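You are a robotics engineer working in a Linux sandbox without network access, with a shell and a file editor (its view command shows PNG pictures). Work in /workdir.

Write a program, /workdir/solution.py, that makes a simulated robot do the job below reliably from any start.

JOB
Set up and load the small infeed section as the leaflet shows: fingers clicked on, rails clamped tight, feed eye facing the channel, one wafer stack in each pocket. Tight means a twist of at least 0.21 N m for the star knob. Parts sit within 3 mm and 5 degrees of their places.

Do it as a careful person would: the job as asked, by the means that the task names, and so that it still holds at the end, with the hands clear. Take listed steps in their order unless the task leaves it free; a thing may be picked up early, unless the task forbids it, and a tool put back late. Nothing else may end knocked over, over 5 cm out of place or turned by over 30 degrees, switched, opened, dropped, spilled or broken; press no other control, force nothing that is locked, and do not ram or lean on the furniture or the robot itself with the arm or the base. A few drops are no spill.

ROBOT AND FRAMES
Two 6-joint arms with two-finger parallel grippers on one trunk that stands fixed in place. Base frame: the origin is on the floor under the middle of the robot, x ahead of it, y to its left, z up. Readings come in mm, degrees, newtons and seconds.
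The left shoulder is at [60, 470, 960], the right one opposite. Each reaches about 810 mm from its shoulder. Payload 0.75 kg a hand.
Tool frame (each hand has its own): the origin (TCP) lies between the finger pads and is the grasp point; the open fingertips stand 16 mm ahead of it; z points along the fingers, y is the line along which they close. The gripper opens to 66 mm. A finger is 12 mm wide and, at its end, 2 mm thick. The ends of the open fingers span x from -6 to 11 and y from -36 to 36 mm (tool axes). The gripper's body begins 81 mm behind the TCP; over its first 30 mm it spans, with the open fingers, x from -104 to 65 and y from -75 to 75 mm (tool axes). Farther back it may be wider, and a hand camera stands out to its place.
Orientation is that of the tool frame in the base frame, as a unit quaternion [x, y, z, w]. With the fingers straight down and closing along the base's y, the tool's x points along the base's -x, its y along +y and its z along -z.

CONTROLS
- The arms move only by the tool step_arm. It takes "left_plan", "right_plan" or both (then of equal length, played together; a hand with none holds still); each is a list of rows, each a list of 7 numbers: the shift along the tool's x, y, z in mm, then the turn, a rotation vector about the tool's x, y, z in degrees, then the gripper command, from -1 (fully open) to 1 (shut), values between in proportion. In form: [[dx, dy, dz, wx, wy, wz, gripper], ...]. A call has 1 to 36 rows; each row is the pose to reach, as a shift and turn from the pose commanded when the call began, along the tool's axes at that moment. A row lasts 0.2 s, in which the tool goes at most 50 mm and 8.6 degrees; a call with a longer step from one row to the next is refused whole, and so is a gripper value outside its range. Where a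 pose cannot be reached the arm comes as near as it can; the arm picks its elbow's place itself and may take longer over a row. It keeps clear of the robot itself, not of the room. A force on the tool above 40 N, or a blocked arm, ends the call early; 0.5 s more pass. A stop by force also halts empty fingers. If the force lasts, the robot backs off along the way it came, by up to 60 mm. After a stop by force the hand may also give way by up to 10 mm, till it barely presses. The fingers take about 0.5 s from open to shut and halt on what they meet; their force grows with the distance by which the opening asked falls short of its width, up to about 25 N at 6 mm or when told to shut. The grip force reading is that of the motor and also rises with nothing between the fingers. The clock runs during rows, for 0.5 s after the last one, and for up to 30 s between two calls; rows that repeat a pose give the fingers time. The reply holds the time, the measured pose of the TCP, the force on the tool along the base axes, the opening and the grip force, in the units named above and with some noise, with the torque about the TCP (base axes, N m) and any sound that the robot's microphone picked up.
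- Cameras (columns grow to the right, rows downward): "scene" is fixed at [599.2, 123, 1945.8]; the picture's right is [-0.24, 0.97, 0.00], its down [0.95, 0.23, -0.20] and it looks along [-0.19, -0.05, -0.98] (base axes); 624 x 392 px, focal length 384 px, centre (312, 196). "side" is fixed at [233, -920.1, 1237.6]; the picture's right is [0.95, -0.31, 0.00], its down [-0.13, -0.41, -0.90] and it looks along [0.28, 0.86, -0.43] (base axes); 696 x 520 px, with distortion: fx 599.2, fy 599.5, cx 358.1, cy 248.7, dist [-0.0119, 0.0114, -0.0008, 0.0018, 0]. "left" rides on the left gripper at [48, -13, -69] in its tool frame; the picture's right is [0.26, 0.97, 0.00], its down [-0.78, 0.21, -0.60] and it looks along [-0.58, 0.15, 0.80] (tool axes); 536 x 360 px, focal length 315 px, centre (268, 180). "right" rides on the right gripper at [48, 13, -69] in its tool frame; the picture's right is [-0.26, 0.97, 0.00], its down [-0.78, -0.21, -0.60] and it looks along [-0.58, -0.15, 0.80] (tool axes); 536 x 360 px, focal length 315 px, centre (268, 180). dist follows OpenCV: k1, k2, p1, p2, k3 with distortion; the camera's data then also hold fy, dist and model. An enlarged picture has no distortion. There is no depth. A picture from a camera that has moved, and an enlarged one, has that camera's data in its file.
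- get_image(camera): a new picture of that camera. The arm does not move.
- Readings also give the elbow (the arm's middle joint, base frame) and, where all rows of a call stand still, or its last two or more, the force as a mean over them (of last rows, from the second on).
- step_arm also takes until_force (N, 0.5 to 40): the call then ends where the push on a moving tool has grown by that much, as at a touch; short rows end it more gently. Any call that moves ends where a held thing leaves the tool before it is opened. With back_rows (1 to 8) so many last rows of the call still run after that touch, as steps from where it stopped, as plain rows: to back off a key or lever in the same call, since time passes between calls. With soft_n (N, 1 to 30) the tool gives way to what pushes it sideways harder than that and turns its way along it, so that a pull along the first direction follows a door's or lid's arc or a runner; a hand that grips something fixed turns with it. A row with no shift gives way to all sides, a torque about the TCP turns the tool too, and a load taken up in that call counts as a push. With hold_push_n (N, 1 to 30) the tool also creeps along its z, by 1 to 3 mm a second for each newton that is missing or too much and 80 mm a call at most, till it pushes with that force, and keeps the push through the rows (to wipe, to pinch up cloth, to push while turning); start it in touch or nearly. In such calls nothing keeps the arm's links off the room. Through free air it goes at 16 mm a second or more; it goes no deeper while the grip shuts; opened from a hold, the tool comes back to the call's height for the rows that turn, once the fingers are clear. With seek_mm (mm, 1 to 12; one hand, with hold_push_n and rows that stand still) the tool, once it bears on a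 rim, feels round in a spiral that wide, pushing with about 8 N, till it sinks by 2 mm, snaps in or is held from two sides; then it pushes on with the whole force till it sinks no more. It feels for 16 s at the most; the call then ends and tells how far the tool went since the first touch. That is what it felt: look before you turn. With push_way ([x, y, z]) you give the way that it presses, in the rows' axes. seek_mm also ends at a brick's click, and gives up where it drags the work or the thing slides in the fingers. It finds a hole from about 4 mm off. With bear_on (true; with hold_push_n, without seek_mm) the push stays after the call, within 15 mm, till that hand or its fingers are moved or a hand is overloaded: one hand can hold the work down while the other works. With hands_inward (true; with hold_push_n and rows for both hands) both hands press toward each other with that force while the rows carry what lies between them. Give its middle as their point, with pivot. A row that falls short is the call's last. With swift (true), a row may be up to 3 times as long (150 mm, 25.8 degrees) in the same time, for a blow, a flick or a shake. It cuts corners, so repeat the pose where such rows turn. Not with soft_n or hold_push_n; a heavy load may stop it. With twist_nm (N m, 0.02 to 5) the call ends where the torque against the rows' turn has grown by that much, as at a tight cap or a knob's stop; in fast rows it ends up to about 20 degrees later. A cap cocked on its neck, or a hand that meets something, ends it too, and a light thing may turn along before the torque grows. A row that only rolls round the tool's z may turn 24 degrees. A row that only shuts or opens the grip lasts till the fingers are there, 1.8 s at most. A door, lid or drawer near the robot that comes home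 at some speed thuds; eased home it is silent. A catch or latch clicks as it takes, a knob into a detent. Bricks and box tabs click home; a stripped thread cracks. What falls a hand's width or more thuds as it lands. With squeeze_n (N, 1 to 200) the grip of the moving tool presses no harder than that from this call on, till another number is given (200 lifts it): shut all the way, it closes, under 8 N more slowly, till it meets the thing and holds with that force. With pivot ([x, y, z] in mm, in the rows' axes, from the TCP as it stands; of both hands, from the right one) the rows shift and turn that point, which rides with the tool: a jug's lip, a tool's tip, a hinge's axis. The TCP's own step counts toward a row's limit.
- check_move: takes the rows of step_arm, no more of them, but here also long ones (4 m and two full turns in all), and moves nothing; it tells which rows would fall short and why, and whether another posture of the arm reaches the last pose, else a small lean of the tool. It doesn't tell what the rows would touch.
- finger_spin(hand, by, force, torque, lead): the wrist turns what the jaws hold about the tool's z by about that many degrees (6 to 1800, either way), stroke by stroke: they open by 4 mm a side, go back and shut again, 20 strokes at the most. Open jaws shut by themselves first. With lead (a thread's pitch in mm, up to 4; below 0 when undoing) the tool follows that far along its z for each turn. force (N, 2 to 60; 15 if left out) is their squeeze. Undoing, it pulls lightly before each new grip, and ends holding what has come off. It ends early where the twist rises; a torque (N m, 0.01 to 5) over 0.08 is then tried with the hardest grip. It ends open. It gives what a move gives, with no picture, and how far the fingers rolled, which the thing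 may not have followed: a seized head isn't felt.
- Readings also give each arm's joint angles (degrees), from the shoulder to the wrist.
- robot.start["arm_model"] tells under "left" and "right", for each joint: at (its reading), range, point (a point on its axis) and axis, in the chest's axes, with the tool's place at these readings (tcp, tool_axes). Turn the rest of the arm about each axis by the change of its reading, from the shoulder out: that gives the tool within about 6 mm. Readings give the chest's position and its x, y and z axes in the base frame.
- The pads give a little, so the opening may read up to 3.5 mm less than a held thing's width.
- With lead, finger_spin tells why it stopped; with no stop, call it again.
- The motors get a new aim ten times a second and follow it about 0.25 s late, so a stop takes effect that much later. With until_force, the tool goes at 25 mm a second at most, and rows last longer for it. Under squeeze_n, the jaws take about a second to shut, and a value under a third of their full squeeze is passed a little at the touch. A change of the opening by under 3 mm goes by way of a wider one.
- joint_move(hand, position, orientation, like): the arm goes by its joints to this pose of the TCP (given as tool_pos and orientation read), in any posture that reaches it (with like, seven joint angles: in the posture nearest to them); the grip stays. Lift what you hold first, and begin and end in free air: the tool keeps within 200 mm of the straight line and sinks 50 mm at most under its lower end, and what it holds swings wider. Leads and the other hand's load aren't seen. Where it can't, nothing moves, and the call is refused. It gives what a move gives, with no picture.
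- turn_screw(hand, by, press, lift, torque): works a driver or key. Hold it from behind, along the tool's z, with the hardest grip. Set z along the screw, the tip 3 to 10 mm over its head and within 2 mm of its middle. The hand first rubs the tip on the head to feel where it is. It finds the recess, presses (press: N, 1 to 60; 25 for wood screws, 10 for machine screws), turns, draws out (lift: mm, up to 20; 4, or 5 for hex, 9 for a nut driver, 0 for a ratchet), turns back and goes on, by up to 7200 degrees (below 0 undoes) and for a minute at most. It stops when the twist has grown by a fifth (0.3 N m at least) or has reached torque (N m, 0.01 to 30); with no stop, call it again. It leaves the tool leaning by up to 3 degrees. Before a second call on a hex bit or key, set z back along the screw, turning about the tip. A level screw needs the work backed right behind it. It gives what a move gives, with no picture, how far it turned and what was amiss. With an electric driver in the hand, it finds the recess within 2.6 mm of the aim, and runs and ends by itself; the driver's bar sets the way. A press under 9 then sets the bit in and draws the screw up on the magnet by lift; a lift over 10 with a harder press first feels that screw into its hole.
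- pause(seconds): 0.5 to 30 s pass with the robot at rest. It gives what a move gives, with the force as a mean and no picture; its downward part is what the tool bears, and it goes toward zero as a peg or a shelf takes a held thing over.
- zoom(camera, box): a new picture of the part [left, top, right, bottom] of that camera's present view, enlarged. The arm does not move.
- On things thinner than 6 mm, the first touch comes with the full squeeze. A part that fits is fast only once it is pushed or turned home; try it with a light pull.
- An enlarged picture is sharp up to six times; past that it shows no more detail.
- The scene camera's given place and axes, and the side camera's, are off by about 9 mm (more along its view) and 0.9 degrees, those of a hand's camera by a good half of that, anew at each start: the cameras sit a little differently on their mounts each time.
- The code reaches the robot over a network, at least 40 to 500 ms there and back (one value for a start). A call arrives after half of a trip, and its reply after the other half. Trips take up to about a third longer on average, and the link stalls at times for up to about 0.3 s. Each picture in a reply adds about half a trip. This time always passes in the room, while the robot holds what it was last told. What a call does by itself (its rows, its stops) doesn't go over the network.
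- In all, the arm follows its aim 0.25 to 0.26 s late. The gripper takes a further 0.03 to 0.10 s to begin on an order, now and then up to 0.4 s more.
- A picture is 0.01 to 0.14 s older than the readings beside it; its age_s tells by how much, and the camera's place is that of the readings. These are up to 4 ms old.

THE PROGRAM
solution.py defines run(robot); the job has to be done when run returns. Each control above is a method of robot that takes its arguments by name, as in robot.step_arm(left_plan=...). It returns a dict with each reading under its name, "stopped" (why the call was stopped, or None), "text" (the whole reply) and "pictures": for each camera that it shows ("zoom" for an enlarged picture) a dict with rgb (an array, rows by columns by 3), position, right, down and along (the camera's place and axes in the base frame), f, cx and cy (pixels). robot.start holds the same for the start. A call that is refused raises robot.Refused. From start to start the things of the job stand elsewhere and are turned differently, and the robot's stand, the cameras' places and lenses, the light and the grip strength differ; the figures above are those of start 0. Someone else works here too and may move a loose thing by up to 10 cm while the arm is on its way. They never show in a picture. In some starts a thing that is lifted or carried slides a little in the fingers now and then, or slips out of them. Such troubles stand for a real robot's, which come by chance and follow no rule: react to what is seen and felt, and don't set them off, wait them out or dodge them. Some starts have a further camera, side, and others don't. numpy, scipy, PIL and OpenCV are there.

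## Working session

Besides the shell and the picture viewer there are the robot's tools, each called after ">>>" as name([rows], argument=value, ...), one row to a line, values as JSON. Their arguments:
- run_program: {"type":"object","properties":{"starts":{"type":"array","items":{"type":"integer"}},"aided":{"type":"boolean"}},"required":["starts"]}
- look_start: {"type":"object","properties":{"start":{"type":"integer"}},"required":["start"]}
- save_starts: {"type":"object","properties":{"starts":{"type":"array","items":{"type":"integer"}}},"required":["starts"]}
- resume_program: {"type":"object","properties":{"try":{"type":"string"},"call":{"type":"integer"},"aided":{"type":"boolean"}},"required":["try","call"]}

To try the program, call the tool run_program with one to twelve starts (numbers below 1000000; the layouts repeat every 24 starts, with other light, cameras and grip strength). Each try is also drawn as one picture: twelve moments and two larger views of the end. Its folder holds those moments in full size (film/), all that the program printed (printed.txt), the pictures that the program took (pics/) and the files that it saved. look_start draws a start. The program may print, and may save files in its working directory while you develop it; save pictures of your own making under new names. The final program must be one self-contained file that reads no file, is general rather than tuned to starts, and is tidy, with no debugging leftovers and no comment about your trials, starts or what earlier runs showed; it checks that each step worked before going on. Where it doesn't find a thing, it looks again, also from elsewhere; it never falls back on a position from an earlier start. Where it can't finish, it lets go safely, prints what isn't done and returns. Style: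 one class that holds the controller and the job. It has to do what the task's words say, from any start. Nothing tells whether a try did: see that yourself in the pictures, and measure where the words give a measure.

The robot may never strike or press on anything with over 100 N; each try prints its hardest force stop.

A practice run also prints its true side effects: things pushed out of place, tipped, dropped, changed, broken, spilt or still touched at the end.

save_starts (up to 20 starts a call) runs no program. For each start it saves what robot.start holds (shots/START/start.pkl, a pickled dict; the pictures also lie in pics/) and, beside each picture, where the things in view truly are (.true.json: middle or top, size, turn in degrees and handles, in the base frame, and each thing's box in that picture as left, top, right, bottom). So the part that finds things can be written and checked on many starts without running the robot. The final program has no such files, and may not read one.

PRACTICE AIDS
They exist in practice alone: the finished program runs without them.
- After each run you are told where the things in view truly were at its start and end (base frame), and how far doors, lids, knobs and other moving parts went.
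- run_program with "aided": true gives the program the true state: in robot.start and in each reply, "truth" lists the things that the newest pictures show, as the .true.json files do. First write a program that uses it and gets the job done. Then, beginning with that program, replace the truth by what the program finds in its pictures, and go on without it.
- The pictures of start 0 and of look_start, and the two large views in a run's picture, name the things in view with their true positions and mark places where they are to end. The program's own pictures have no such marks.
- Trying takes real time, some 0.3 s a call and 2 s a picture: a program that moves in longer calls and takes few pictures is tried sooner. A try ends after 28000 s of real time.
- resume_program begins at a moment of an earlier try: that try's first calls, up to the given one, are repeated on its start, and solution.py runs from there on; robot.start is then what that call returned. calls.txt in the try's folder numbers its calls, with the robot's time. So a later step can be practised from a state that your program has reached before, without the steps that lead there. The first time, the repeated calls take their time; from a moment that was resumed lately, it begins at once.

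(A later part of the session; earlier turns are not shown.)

```bash
cd /workdir && cat src/e3_handling.py src/e4_job.py
```

```text
    # ------------------------------------------------------------------------ taking and letting go

    def holders(self):
        return [arm for arm in self.arms if arm.part]

    def tools_for(self, pose, height=0.0):
        """The goals for the arms at which the held part is so high over this pose."""
        return [(arm, shift(z=height) @ pose @ inverse(arm.hold)) for arm in self.holders()]

    def check_holds(self):
        for arm in self.holders():
            if not is_gripped(arm, arm.part.kind):
                name, arm.part = arm.part.kind.name, None
                self.lost.append((self.tool(arm) @ arm.hold)[:3, 3])
                raise RuntimeError(f"a {name} slipped out of the {arm.name} hand")

    def open_round(self, arm, pose, width):
        """Lets the jaws open, during the next move, as far round a part as there is room at this pose."""
        costs = pose_costs(arm, self.ground, np.array([pose] * len(SLACKS)), width + SLACKS)
        self.set_jaws([arm], width + SLACKS[::-1][np.argmin((costs - 0.25 * SLACKS)[::-1])], 0)

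    def check_room(self, arm, planned, goal, width):
        """Raises if the goal has become much more awkward than the pose that was planned."""
        before, now = pose_costs(arm, self.ground, np.array([planned, goal]), width + SLACKS[-1], 0.7)
        if now > before + 20:
            raise RuntimeError(f"the {arm.name} hand's grip has to be planned anew")

    def approach(self, arm, part, grip):
        """Brings the hand before the part and fits that once more, from close by."""
        self.ground = ground_of(self.things())
        self.set_jaws([arm], grip.width + 30, 0)
        self.travel(arm, self.raised(arm, part.pose @ grip.pose @ shift(z=-45), 8), alone=part.kind is not RAIL)
        if not self.locate(arm, part) and not self.look_round(part):
            self.forget(part)
            self.lost.append(part.pose[:3, 3])
            raise RuntimeError(f"a {part.kind.name} is no longer where it was")

    def look_round(self, part):
        """Looks for the part from two more sides; raises if it is there after all, as the hand has left its way."""
        views = self.tour([part.pose[:3, 3]], 200, apply(part.pose, part.kind.points), UP, np.ones(len(part.kind.points)))
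        if any(self.locate(view.arm, part) for view in itertools.islice(views, 2)):
            raise RuntimeError(f"a {part.kind.name} was hard to see")

    def straddle(self, arm, part, grip, planned):
        """Sets the open jaws round the part."""
        goal = part.pose @ grip.pose
        self.ground = ground_of(self.things(part))
        self.check_room(arm, planned @ grip.pose, goal, grip.width)
        self.open_round(arm, goal, grip.width)
        for pose, pace, within in ((way_out(goal, 25), 10, (1, 1, 4)), (goal, 6, (0.7, 0.7, 1.5))):
            self.glide([(arm, pose)], pace)
            self.settle([(arm, pose)], within)
        miss = between(goal, self.tool(arm))
        if np.linalg.norm(miss[:3]) > 4:
            raise RuntimeError(f"the {arm.name} hand did not get round a {part.kind.name}")
        arm.grip, arm.hold = grip, inverse(grip.pose @ nudge(miss * [1, 0, 1, 0, 1, 0]))

    def take(self, part, choices):
        """Grips the part with each of the arms in the way given for it."""
        part.trouble += 1
        for arm, grip in choices:
            planned = part.pose
            self.approach(arm, part, grip)
            part.pose = nearest(part.pose @ np.array(part.kind.turns), planned)
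            self.straddle(arm, part, grip, planned)
        arms = [arm for arm, _ in choices]
        self.set_jaws(arms, 0, 3, squeeze_n=part.kind.squeeze)
        if not all(is_gripped(arm, part.kind) and arm.opening < arm.grip.width + 3 for arm in arms):
            raise RuntimeError(f"a grip on a {part.kind.name} failed")
        self.forget(part)
        for arm in arms:
            arm.part = part

    def sight_held(self, arm):
        """Finds how the part sits in the jaws, where it may have slid."""
        kind, mount = arm.part.kind, self.mount(arm)
        at = [0.85 * arm.grip.pose[0, 3], 0, 0] if kind is RAIL else [0, 0, 0]
        view = self.look(arm, apply(self.tool(arm) @ arm.hold, at), 2.5 * kind.radius)
        view.covered[:] = 0
        screens = [solid(body, drawn=False).planes[0] @ mount for body in jaw_bodies(arm.opening)]
        pad = inverse(arm.hold) @ shift(*PAD)
        firm, slid = (search(view, kind.shape, inverse(mount) @ arm.hold, spread(mm, degrees, pad), screens)
                      for mm, degrees in (((1, 0.5, 1), (1, 1.2, 1.5)), ((4, 0.6, 4), (3, 8, 4))))
        fit = slid if slid.support > firm.support + 0.1 else firm
        if fit.support < 0.45:
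            raise RuntimeError(f"a {kind.name} sits askew in the {arm.name} hand")
        arm.hold = mount @ fit.pose

    def lower(self, goal, start, end):
        """Lowers the held part from one height over the goal to another; tells whether it went freely."""
        for height in np.linspace(start, end, int((start - end) / 10) + 2)[1:]:
            goals = self.tools_for(goal, height)
            self.glide(goals, 4)
            if max((self.tool(arm) - tool)[2, 3] for arm, tool in goals) > 3.2:
                return False
        return True

    def click(self, goal):
        """Presses the held part, harder by steps, until it is heard to snap home. The press stays on."""
        (arm, tool), self.heard = self.tools_for(goal)[0], []
        for force in (0, 2.5, 5, 8, 12):
            self.play([(arm, self.aims_for(arm, [self.joints_at(arm, tool)] * 3, -force * UP))])
            if self.heard[-1:] in (["snap"], ["click"]):
                return True
        return False

    def release(self, pose, place=None):
        """Lets go of the held part, which then has this pose, and lifts the jaws off it."""
        arms = self.holders()
        part = arms[0].part
        part.pose, part.place, part.fallen = pose, place, part.kind is not STACK and pose[2, 2] < 0.9
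        self.parts.append(part)
        for arm in arms:
            arm.part = None
        self.withdraw(arms)

    def withdraw(self, arms):
        for arm in arms:
            self.open_round(arm, self.tool(arm), arm.grip.width)
        self.play([(arm, [arm.aim] * 2) for arm in arms])
        self.glide([(arm, way_out(self.tool(arm), 28)) for arm in arms], 7)
        self.ground = ground_of(self.things())

    def carry(self, goal, height):
        """Brings the held part to so high over the goal; a rail goes level, in both hands."""
        arm = self.holders()[0]
        if arm.part.kind is not RAIL:
            self.travel(*self.tools_for(goal, height)[0])
            return
        lift = shift(z=RAIL_LANE - (self.tool(arm) @ arm.hold @ arm.grip.pose)[2, 3])
        for goals in ([(each, lift @ self.tool(each)) for each in self.arms], self.tools_for(lifted(goal, RAIL_LANE)),
                      self.tools_for(goal, height)):
            if not self.glide(goals, 10):
                raise RuntimeError("a rail is held up")

    def set_down(self, goal):
        self.carry(goal, 12)
        self.lower(goal, 12, -0.5)
        self.release(goal)

    def set_in(self, goal, place):
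        """Lines the held part up over its place and sets it in; where it catches, it tries again a little aside."""
        kind, planned, on_bed = self.holders()[0].part.kind, self.tools_for(goal), inverse(self.bed) @ goal
        self.carry(goal, kind.clear + 4)
        for aside in ((0, 0), (0, 0), (1.1, 0), (-1.1, 0), (0, 1.1), (0, -1.1)):
            for arm in self.holders():
                self.sight_held(arm)
                self.sight_bed(self.look(arm))
            goal = self.bed @ shift(*aside) @ on_bed
            for (arm, before), (_, tool) in zip(planned, self.tools_for(goal)):
                self.check_room(arm, before, tool, arm.grip.width)
            self.settle(self.tools_for(goal, kind.clear), (1, 1.6, 2.5) if kind is RAIL else (0.5, 0.5, 2))
            if self.lower(goal, kind.clear, kind.seat) and (not kind.clicks or self.click(goal)):
                if kind is KNOB:
                    goal = self.start_thread(shift(z=kind.seat) @ goal)
                self.release(goal, place)
                return
            self.glide(self.tools_for(goal, kind.clear + 4), 6)
        raise RuntimeError(f"a {kind.name} does not go into its place")

    # ------------------------------------------------------------------------ turning the knobs

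    def swing(self, arm, knob, start, end, pace, **options):
        """Turns the tool about a knob between two clockwise angles, following its thread; gives the angle reached."""
        angles = np.linspace(start, end, int(abs(end - start) / pace) + 2)[1:]
        path = [self.joints_at(arm, screwed(knob, angle) @ arm.grip.pose) for angle in angles]
        if self.follow((arm, path), swift=bool(pace > 8), **options):
            return end
        now = inverse(knob) @ self.tool(arm) @ inverse(arm.grip.pose)
        return min(wrap(-heading(now[:, 0]) - end / 2) + end / 2, end - 0.1)

    def start_thread(self, knob):
        """Gives the knob its first turn on the stud while still holding it; gives its new pose."""
        arm = self.holders()[0]
        angle = min(strokes(arm, self.ground, knob, [arm.grip])[0][0] - NOTCH, 4 * NOTCH)
        return screwed(knob, self.swing(arm, knob, 0, angle, 7, twist_nm=TIGHT))

    def tighten(self, part):
        """Runs a knob down by quick, light strokes, then twists it hard until it has twice refused to turn."""
        self.ground = ground_of(self.things(part))
        ways = self.ways_at(KNOB, part.place, KNOB.grips)
        hand, k = np.unravel_index((ways.costs + ways.tools[..., 2, 2]).argmin(), ways.costs.shape)
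        arm, grip, span = self.arms[hand], KNOB.grips[k], ways.angles[hand, k]
        knob = ways.tools[hand, k] @ inverse(grip.pose)
        part.pose = nearest(part.pose @ np.array(KNOB.turns), screwed(knob, NOTCH))
        self.approach(arm, part, grip)
        start = -heading((inverse(knob) @ part.pose)[:, 0]) % NOTCH
        lowest, knob = knob[2, 3], lifted(knob, part.pose[2, 3])
        part.pose = screwed(knob, start)
        self.straddle(arm, part, grip, part.pose)
        quick, refusals = 5.2 / max(abs(grip.pose[2, 0]), 0.26), 0
        for _ in range(int(3000 / max(span, NOTCH)) + 6):
            self.set_jaws([arm], 0 if refusals else 25.5, 1, squeeze_n=KNOB.squeeze)
            end = self.swing(arm, knob, start, span, 2.5 if refusals else quick, twist_nm=TIGHT if refusals else SEATED)
            refusals = 0 if end == span else refusals + 1 if end - start < 20 else 1 + (refusals > 0)
            part.pose = lifted(part.pose @ turn("z", start - end), screwed(knob, end)[2, 3])
            if refusals > 2:
                break
            self.set_jaws([arm], KNOB_OPENING, 1)
            start = end - NOTCH * np.ceil(max(0, end + NOTCH - span) / NOTCH) if refusals else 0
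            knob = lifted(knob, max(screwed(knob, end - start)[2, 3], lowest))
            self.swing(arm, knob, end, start, quick)
        self.withdraw([arm])
        self.approach(arm, part, SimpleNamespace(pose=inverse(part.pose) @ screwed(knob, end) @ grip.pose, width=30))
        if refusals < 3 or part.pose[2, 3] > lowest + 2.5:
            raise RuntimeError("a knob does not run down tight")
        part.tight = True

    # ------------------------------------------------------------------------ the job

    def check_place(self, arm, part):
        """Looks at a part that has just been set in; if it is not true in its place, it counts as loose again."""
        self.approach(arm, part, arm.grip)
        if not is_true(part, self.bed):
            part.place = None
            raise RuntimeError(f"a {part.kind.name} is not true in its place")

    def move(self, part, place=None):
        """Brings a part to its place, setting it down on the way where the grip or the hand has to change."""
        for _ in range(4):
            if part.kind is EYE:
                self.find_lens(part)
            leg = self.route(part, place)
            self.take(part, [(leg.arm, leg.grip)])
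            if leg.place is not None:
                self.set_in(leg.goal, place)
                self.check_place(leg.arm, part)
                return
            self.set_down(leg.goal)
            if place is None:
                self.approach(leg.arm, part, leg.grip)
                return
        raise RuntimeError(f"a {part.kind.name} gets no nearer to its place")

    def mount_rail(self):
        place = self.open_places(RAIL)[0]
        part = min(self.loose(RAIL), key=lambda rail: sum(cost for cost, _ in self.rail_grips(rail, place)))
        costs, grips = zip(*self.rail_grips(part, place))
        if max(costs) > HOPELESS:
            raise RuntimeError("there is no way to bring a rail to its place")
        for arm in self.arms:
            self.rest(arm)
        self.take(part, list(zip(self.arms, grips)))
        self.set_in(self.bed @ RAIL.places[place], place)
        for arm in self.arms:
            self.check_place(arm, part)

    def clear_ahead(self):
        """Fetches those parts into the open that would be hard to reach once the bed is built up."""
        bare = built = self.things(*self.parts)
        for kind in KINDS:
            built = joined(built, *(placed(kind.shape, self.bed @ place) for place in kind.places))
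            for part in self.loose(kind) if kind is not RAIL else ():
                cost = self.awkwardness(part, built)
                if cost > 12 and self.awkwardness(part, bare) < cost - 5:
                    self.move(self.obstacle(part) or part)
                    return True
        return False

    def find_missing(self):
        while any(map(self.missing, KINDS)):
            near = self.lost.pop() if self.lost else None
            self.survey(near, fallen=True)
            if near is None and any(map(self.missing, KINDS)):
                raise RuntimeError("not all parts are to be found")
        self.lost = []

    def recover(self):
        """Frees the hands after a mishap; what they still hold is set down in the open."""
        arms = self.holders()
        if arms and arms[0].part.kind is RAIL:
            self.set_down(arms[0].part.pose)
        elif arms:
            arm, hand = arms[0], int(arms[0] is self.arms[1])
            self.ground = ground_of(self.things())
            stops = self.stops(arm.part.kind, [arm.grip], [380, self.tool(arm)[1, 3], TABLE], 4, arm.part.fallen)
            best = min(stops, key=lambda ways: ways.costs[hand, 0])
            self.set_down(best.tools[hand, 0] @ inverse(arm.grip.pose))
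        for arm in self.arms:
            if arm.grip and arm.opening < arm.grip.width + 3:
                self.withdraw([arm])

    def undone(self):
        slack = sum(part.kind is KNOB and part.place is not None and not part.tight for part in self.parts)
        return ([f"{len(self.open_places(kind))} x {kind.name} not in place" for kind in KINDS if self.open_places(kind)]
                + [f"{slack} x knob not tight"] * bool(slack))

    def advance(self):
        """Does the next step of the leaflet."""
        self.recover()
        self.find_missing()
        self.cleared = self.cleared or not self.clear_ahead()
        slack = [part for part in self.parts if part.kind is KNOB and part.place is not None and not part.tight]
        kind = next(filter(self.open_places, KINDS), None)
        if not self.cleared:
            return
        if slack:
            self.tighten(slack[0])
        elif kind is RAIL:
            self.mount_rail()
        else:
            part, place = self.choose(kind)
            other = self.obstacle(part)
            self.move(*([other] if other else [part, place]))

    def prepare(self):
        self.find_leaflet(self.find_bed())
        self.survey()
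        self.front = min([self.bed[0, 3] - 150, *(part.pose[0, 3] for part in self.parts)])

    def work(self):
        mishaps = 0
        while self.undone() and mishaps < 25:
            try:
                self.advance()
            except (RuntimeError, self.robot.Refused) as mishap:
                print("Trying again:", mishap)
                mishaps += 1
        self.recover()
        for arm in self.arms:
            self.rest(arm)
```

```bash
cd /workdir && grep -v "\['stops so far: [0-9]*, the hardest at [0-9]* N'\]" runs/021_start1/out.txt | cut -c1-220 | sed -n '118,200p'; cat dev/log.py dev/debug.py dev/r.py
```

```text
  lower [318 819] False (array([ 0.3,  0. , 13.2]), -3.0) -> (array([0.4, 1.3, 7.2]), 2.4)
   held v070 26.8 0.96 [-0.1 -0.   0.1  0.1  0.1 -0.1] 0.96 [-0.1 -0.   0.1  0.2  0.1 -0. ] 
   bed v071 True 0.92 84 local [-1.26 -0.14 -0.14] learnt [-0.2  -0.01 -0.11]
  lower [324 829] False (array([ 0.2,  0.1, 13.7]), -1.3) -> (array([0.7, 1.1, 8.1]), -1.1)
   held v072 26.8 0.95 [ 0.1  0.  -0.2  0.1  0.1  0.1] 0.96 [ 0.5 -0.1 -0.2  0.5 -2.6  0.4] 
   bed v073 True 0.75 93 local [0.   0.05 0.35] learnt [ 0.01 -0.    0.06]
  lower [332 843] False (array([-0.8, -1.5, 10.8]), -2.5) -> (array([0.8, 1.3, 7.6]), 0.1)
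   held v074 26.8 0.96 [-0.1 -0.   0.2  0.2 -0.   0.1] 0.95 [-0.1 -0.   0.2  0.4 -0.   0.2] 
   bed v075 True 0.90 126 local [-0.37 -0.05  0.18] learnt [-0.03 -0.01  0.01]
  lower [340 857] False (array([-1.2,  1.3, 12.2]), -2.8) -> (array([-0.2,  1.1,  8.4]), -0.6)
   held v076 26.8 0.95 [ 0.5  0.1 -0.6 -0.2  0.2  0. ] 0.94 [ 0.6  0.2 -0.8  0.5  0.2  0.5] 
   bed v077 True 0.91 113 local [-0.12  0.14 -0.03] learnt [-0.02  0.01 -0.01]
  lower [348 871] False (array([-0.2,  0.5, 13.2]), -1.8) -> (array([1.3, 0.6, 9.8]), 0.4)
#### PRINT Trying again: a eye does not go into its place
CHECKPOINT ['1 x eye not in place', '2 x stack not in place'] 349 872.9
  lower [352 883] False (array([-0.1,  1.4, 13. ]), -3.0) -> (array([0.4, 1.6, 2.9]), -1.6)
 ROUTE [354 887] eye [366.  11. 757.] right tilt 40 head 15 w 27.4 -> 0 [592. -58. 820.] tilt 40 head 0 [0.6  1.17]
   locate v078 r eye True merit 0.96 sup 0.96 n 261 [367.2  13.2 756.5] yaw -165.7 tilt 0.2 moved [ 1.2  2.2 -0.3]  [ 2.8 -1.2 -0.6 -0.6] 
  take [364 908] [(26.8, 32.9, array([-0.6,  0.1, -0.3, -0.1, -0.1,  0.1]))]
   held v079 26.8 0.89 [-0.3  0.2  0.2  0.7  1.6 -0.1] 0.94 [-0.4  0.1  0.5  0.9  2.1 -0. ] 
   bed v080 True 0.78 114 local [ 0.07 -0.05  0.15] learnt [ 0.01 -0.01  0.02]
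  lower [372 924] False (array([-0.4,  0. , 12.5]), -1.7) -> (array([-0.3,  1. ,  7. ]), 0.3)
   held v081 26.8 0.92 [-0.1 -0.   0.2  0.4  0.4  0.3] 0.96 [ 0.2 -0.1  0.4  0.9 -2.1  0.3] 
   bed v082 True 0.93 102 local [-0.04  0.06  0.1 ] learnt [-0.    0.    0.01]
  lower [380 938] False (array([-0.2,  0.1, 13.2]), -1.7) -> (array([-0.2,  0.7,  7.4]), 0.1)
   held v083 26.8 0.95 [-0.  -0.   0.1  0.1  0.1 -0. ] 0.95 [-0.  -0.   0.1  0.3  0.1  0.1] 
   bed v084 True 0.93 104 local [-1.07 -0.07  0.02] learnt [-0.09 -0.   -0.01]
  lower [388 952] False (array([-1.4, -0.6, 10.6]), -2.1) -> (array([-1.3,  0.8,  6.9]), 0.6)
   held v085 26.8 0.95 [ 0.   0.  -0.   0.3  0.   0.3] 0.96 [ 0.3 -0.   0.2  0.6 -2.5  0.1] 
   bed v086 True 0.92 89 local [-0.67  0.04 -0.1 ] learnt [-0.06  0.01 -0.02]
  lower [396 966] True (array([-0.6, -0.2, 11.6]), -2.5) -> (array([-0. , -0.4,  4.4]), -1.2)
   ! [397 967] ['heard: snap', 'stops so far: 1, the hardest at 40 N']
  click [397 967] True 1 (array([ 0.2, -0.1,  1. ]), 5.9)
   locate v087 r eye True merit 0.84 sup 0.84 n 324 [592.2 -58.1 820.6] yaw 178.4 tilt 0.1 moved [ 0.8 -0.2  0.4]  [ 4.2 -1.8 -0.6 -0.6] OFF [0.3 0.2 0.4] yaw -1.6 tilt 0.1
CHECKPOINT ['2 x stack not in place'] 401 974.8
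 ROUTE [401 975] stack [ 305. -525.  764.] right tilt 6 head -26 w 52.0 -> 0 [506.  20. 809.] tilt 42 head 0 [0.  8.4]
   locate v088 r stack True merit 0.89 sup 0.91 n 211 [ 306.1 -523.2  764.8] yaw -115.8 tilt 6.0 moved [1.4 1.5 0.4] TRUE d [0.1 0.8 0.8] -1.8 t0  
  take [408 997] [(51.0, 3.7, array([ 0.3,  0.8,  0. , -0.1, -0.1, -0. ]))]
   held v089 50.8 0.93 [ 0.8 -0.3  0.6 -0.2  0.4 -0.3] 0.92 [ 0.3 -0.3  0.8 -0.8  2.1 -0.5] TRUE d [-0.9  0.6  0.4] 0.3 t46
   bed v090 False 1.00 10 local [ 0.14 -0.01  0.18] learnt [0. 0. 0.]
  lower [418 1022] True (array([-0.3,  0.2, 37. ]), -0.4) -> (array([0.5, 1.2, 2.1]), -1.8)
   locate v091 r stack True merit 0.96 sup 0.96 n 150 [504.3  20.9 809. ] yaw -90.7 tilt 42.0 moved [-1.8  0.7  0.1] TRUE d [-0.7  0.9  1. ] -0.7 t53  OFF [0.7 1.8 0.1] yaw 179.3 tilt 42.0
CHECKPOINT ['1 x stack not in place'] 422 1029.1
 ROUTE [422 1029] stack [ 498. -342.  764.] right tilt 12 head 16 w 52.0 -> 1 [506. -58. 809.] tilt 6 head -180 [1.   5.15]
   locate v092 r stack True merit 0.94 sup 0.94 n 194 [ 497.1 -340.8  764.9] yaw -76.2 tilt 12.0 moved [-0.5  1.2  0.5] TRUE d [1.1 1.2 0.9] -0.2 t0  
  take [433 1058] [(50.8, 3.3, array([ 0.4,  1.1,  0.2,  0.1, -0.1, -0.2]))]
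   held v093 50.8 0.92 [-0.1 -0.2 -0.4  0.1 -0.1 -0.3] 0.90 [-0.7 -0.3 -0.7  0.8  2.4  0.2] TRUE d [-0.   1.3  1.2] 0.4 t18
   bed v094 True 0.96 142 local [ 0.08 -0.13 -0.87] learnt [-0.05  0.02 -0.12]
  lower [443 1082] False (array([ 0.4,  1.1, 39.8]), -1.8) -> (array([ 0.8,  0.5, 13.8]), -2.5)
   held v095 50.8 0.90 [-0.1 -0.  -0.1  0.  -0.1 -0.4] 0.91 [-0.1  0.1 -0.1 -0.2 -0.2 -0.8] TRUE d [0.4 2.3 0.5] 0.6 t17
   bed v096 True 0.98 106 local [ 0.31 -0.31 -0.4 ] learnt [ 0.09 -0.04  0.  ]
  lower [450 1096] True (array([-0.4,  0.1, 39. ]), -1.1) -> (array([0.3, 0. , 2. ]), -0.1)
   ! [451 1098] ['heard: pop, pop', 'stops so far: 1, the hardest at 40 N']
   locate v097 r stack True merit 0.94 sup 0.94 n 190 [506.1 -58.5 809.3] yaw 87.9 tilt 6.0 moved [ 0.1 -0.7  0.3] TRUE d [1.1 1.5 0.3] -2.1 t16  OFF [-0.7 -0.1  0.3] yaw -2.1 tilt 6.0
({'joint_move': (5, 6), 'step_arm': (334, 813), 'get_image': (46, 55), 'zoom': (70, 61)}, 1018, 82) [455 1112]
16:47:50 []

_last = {}
_judge, _search = judge, search
def judge(view, kind, fresh, fit, screens):
    _judge(view, kind, fresh, fit, screens); _last.setdefault('fits', []).append(fit); _last['view'] = view; return fit
def search(view, *a, **k):
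    fit = _search(view, *a, **k); _last.setdefault('found', []).append(fit); _last['found'] = _last['found'][-4:]; _last['sview'] = view; return fit
def print(*a, **k):
    import builtins
    builtins.print(*a, **k) if 'file' in k else P('#### PRINT', *a)
def pstr(T): return '%s yaw %.1f tilt %.1f' % (T[:3, 3].round(1), heading(T[:, 0]), angle_between(T[:3, 2], UP))
def tstr(T): return 'tilt %.0f head %.0f' % (angle_between(T[:3, 2], -UP), heading(-T[:, 0]))
def vs_truth(s, kind, T):
    ts = [t for t in s.robot.truth or [] if kind.name in t['name']]
    if not ts: return ''
    t = min(ts, key=lambda t: np.linalg.norm(t['centre'] - T[:3, 3])); d = T[:3, 3] - t['centre']
    return '' if np.linalg.norm(d) > 40 else 'TRUE d %s %.1f t%s' % (d.round(1), wrap(heading(T[:, 0]) - t['yaw'], 360 / 7 if kind is KNOB else 180), t['tilt'])
class Logged(Infeed):
    data = []; keep = False
    def t(s): return '[%d %.0f]' % (s.robot.n, s.reply['time_s'])
    def note(s, reply):
        super().note(reply)
        if reply is not s.robot.start and extra(reply): P('   !', s.t(), [x[:150] for x in extra(reply)])
    def locate(s, arm, part, *a):
        _last['fits'] = []; before = part.pose; was = part.seen; ok = super().locate(arm, part, *a); fit = max(_last['fits'], key=lambda f: f.merit); v = _last['view']
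        save(part.kind.name + ('' if part.place is None else '_pl') + ('' if ok else '_no'), draw(v, [fit])); s.data.append(slim(v, what='zoom', kind=part.kind.name, guess=before, ok=ok, n=_count[0], hue=v.hue, seen=was, place=part.place, fallen=part.fallen, bed=s.bed, parts=[(p.kind.name, p.pose) for p in s.parts if p is not part]))
        P('   locate v%03d' % _count[0], arm.name[0], part.kind.name, ok, 'merit %.2f sup %.2f n %d' % (fit.merit, fit.support, fit.count), pstr(part.pose), 'moved', (part.pose - before)[:3, 3].round(1), vs_truth(s, part.kind, part.pose), part.votes if part.kind is EYE else '',
          '' if part.place is None else 'OFF ' + pstr(inverse(s.bed @ part.kind.places[part.place]) @ part.pose)); return ok
    def scan(s, view, *a):
        t = time.process_time(); s.data.append(slim(view, what='wide', hue=view.hue, n=_count[0] + 1, bed=s.bed, parts=[(p.kind.name, p.pose) for p in s.parts])); save('wide', view.rgb); n = _count[0]; super().scan(view, *a)
        P('  scan v%03d' % n, s.t(), view.arm.name, view.pose[:3, 3].round(), 'missing', [s.missing(k) for k in KINDS], 'cpu %.1f' % (time.process_time() - t))
    def route(s, part, place):
        g = super().route(part, place); P(' ROUTE', s.t(), part.kind.name, part.pose[:3, 3].round(), g.arm.name, tstr(part.pose @ g.grip.pose), 'w %.1f' % g.grip.width, '->', g.place, g.goal[:3, 3].round(), tstr(g.goal @ g.grip.pose), np.array(g.costs)); return g
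    def take(s, part, choices):
        try: super().take(part, choices)
        finally: P('  take', s.t(), [(a.opening, s.reply[a.name + '_gripper_force'], between(part.pose @ g.pose, s.tool(a)).round(1)) for a, g in choices])
    def sight_held(s, arm):
        H = arm.hold; _last['found'] = []
        try: super().sight_held(arm)
        finally:
            v = _last['sview']; save('held', draw(v, _last['found'][:1])); s.data.append(slim(v, what='held', kind=arm.part.kind.name, n=_count[0], hold=H, mount=s.mount(arm), opening=arm.opening, hue=v.hue))
            P('   held v%03d' % _count[0], arm.opening, *['%.2f %s' % (f.support, between(shift(*PAD), s.mount(arm) @ f.pose @ inverse(H) @ shift(*PAD)).round(1)) for f in _last['found']], vs_truth(s, arm.part.kind, s.tool(arm) @ arm.hold))
    def sight_bed(s, view):
        a = view.arm; T0 = inverse(s.bed) @ s.tool(a); ok = super().sight_bed(view)
        if a.part:
            f = _last['found'][-1]; save('bed', draw(view, [f])); P('   bed v%03d' % _count[0], ok, '%.2f %d' % (f.support, f.count), 'local', (inverse(f.pose) @ inverse(s.mount(a)) - T0)[:3, 3], 'learnt', (inverse(s.bed) @ s.tool(a) - T0)[:3, 3])
        return ok
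    def off(s, goal): return [((s.tool(a) - T)[:3, 3].round(1), s.reply[a.name + '_force'][2]) for a, T in s.tools_for(goal)]
    def lower(s, goal, *a):
        b = s.off(goal); ok = super().lower(goal, *a); P('  lower', s.t(), ok, *b, '->', *s.off(goal)); return ok
    def click(s, goal):
        n = s.robot.n; ok = super().click(goal); P('  click', s.t(), ok, s.robot.n - n, *s.off(goal)); return ok
    def swing(s, arm, knob, start, end, pace, **o):
        r = super().swing(arm, knob, start, end, pace, **o)
        if o: P('   swing', s.t(), '%.0f..%.0f -> %.0f pace %.1f z %.1f' % (start, end, r, pace, knob[2, 3] - s.bed[2, 3]), (s.tool(arm) - screwed(knob, r) @ arm.grip.pose)[:3, 3].round(1), arm.opening, s.reply[arm.name + '_gripper_force'], s.reply[arm.name + '_torque'][2])
        return r
    def advance(s):
        checkpoint(s, s.undone()); super().advance()
    def prepare(s):
        super().prepare(); P('bed', s.t(), pstr(s.bed), 'leaflet', s.leaflet.corners[0][:2].mean(0) - s.bed[:3, 3], [a.errors[:6] for a in s.arms])
    def dump(s):
        pickle.dump(dict(data=s.data, bed=s.bed, leaflet=s.leaflet, errors=[a.errors for a in s.arms], parts=[(p.kind.name, p.pose) for p in s.parts]), open('data.pkl', 'wb')); P(s.robot.report(), s.t())

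import pickle, time, traceback
np.set_printoptions(precision=2, suppress=True, linewidth=220)
_out = open('out.txt', 'w')
import builtins
def P(*a): builtins.print(*a, file=_out, flush=True)
def draw(view, fits, scale=1):
    im = cv2.resize(view.rgb.astype(np.uint8), None, fx=scale, fy=scale, interpolation=cv2.INTER_CUBIC)
    for fit in fits:
        if not fit.count: continue
        uv = (pixels(view, apply(fit.pose, fit.points)) + .5) * scale - .5
        for p, m in zip(uv, fit.met): cv2.circle(im, (int(p[0] * 16), int(p[1] * 16)), 16, (0, 255, 0) if m else (255, 0, 255), -1, cv2.LINE_AA, 4)
    return im
def slim(view, **kw):
    return dict(rgb=view.rgb.astype(np.uint8), f=view.f, cx=view.centre[0] + .5, cy=view.centre[1] + .5, position=view.read[:3, 3], right=view.read[:3, 0], down=view.read[:3, 1], along=view.read[:3, 2],
                pose=view.pose, covered=np.packbits(view.covered > 0), hand=view.arm.name if view.arm else None, joints=getattr(view, 'joints', None), **kw)
def extra(reply):
    return [l for l in reply['text'].split('\n') if not l.startswith(('left_', 'right_', 'chest', 'time_s')) and 'joints allow' not in l]
class Timed:
    def __init__(s, r): s.r = r; s.start = r.start; s.Refused = r.Refused; s.t = {}; s.n = 0; s.truth = r.start.get('truth'); s.t0 = time.time()
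    def __getattr__(s, name):
        def f(**kw):
            t = time.time(); s.n += 1; out = getattr(s.r, name)(**kw); e = s.t.setdefault(name, [0, 0]); e[0] += 1; e[1] += time.time() - t
            if name in ('get_image', 'zoom'): s.truth = out.get('truth')
            return out
        return f
    def report(s): return {k: (n, round(t)) for k, (n, t) in s.t.items()}, round(time.time() - s.t0), round(time.process_time())
def checkpoint(s, tag):
    for a in s.arms:
        if a.wide: a.wide = SimpleNamespace(size=a.wide.size, f=a.wide.f, centre=a.wide.centre)
    pickle.dump({k: v for k, v in s.__dict__.items() if k not in ('robot', 'data')}, open(f'cp_{s.robot.n}.pkl', 'wb')); P('CHECKPOINT', tag, s.robot.n, s.reply['time_s'])
def restore(s, path):
    s.__dict__.update(pickle.load(open(path, 'rb'))); s.robot.n = int(path.split('_')[-1][:-4])
    s.__dict__.setdefault('lost', [])
    for p in s.parts + [a.part for a in s.arms if a.part]: p.kind = {k.name: k for k in KINDS}[p.kind.name]
def side(s, p, tag, mag=6, cam='side'):
    if not hasattr(s, 'fixed_' + cam): v = view_of(s.robot.get_image(camera=cam)['pictures'][cam]); setattr(s, 'fixed_' + cam, SimpleNamespace(size=v.size, f=v.f, centre=v.centre, read=v.read))
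    v = getattr(s, 'fixed_' + cam); h = v.size / 2 / mag; m = np.clip(pixels(v, apply(inverse(v.read), p)), h, v.size - h)
    im = s.robot.zoom(camera=cam, box=np.r_[m - h, m + h].astype(int).tolist())['pictures']['zoom']['rgb']; save(tag, im)
_count = [0]
def save(tag, im): _count[0] += 1; cv2.imwrite(f'v{_count[0]:03d}_{tag}.jpg', np.asarray(im, np.uint8)[..., ::-1])
def state(s, arm, tag, ref=None):
    r = s.reply; n = arm.name; T = s.tool(arm)
    P(' ', tag, r['time_s'], 'pos', T[:3, 3] - (0 if ref is None else ref[:3, 3]), '' if ref is None else between(ref, T)[3:], 'F', r[n + '_force'], 'T', r[n + '_torque'], 'op', r[n + '_opening'], r[n + '_gripper_force'], r['stopped'] or '', extra(r) or '')
def near(s, p):
    t = min(s.robot.truth or [dict(centre=[0, 0, 0], yaw=0, tilt=0, name='')], key=lambda t: np.linalg.norm(np.array(t['centre']) - p)); return t['name'][-6:], t['centre'], t['yaw'], t['tilt']
class Short(Logged):
    def open_places(s, kind): return [p for p in super().open_places(kind) if p < dict(finger=2, rail=2, knob=1, eye=1, stack=2)[kind.name]]
    def advance(s):
        s.count = getattr(s, 'count', 0) + 1
        if s.count > 15: raise Exception('enough')
        super().advance()
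def run(robot):
    s = Short(Timed(robot)); P(time.strftime('%X'))
    try: s.prepare(); s.work()
    except Exception: P(traceback.format_exc())
    s.dump(); P(time.strftime('%X'), s.undone())
```

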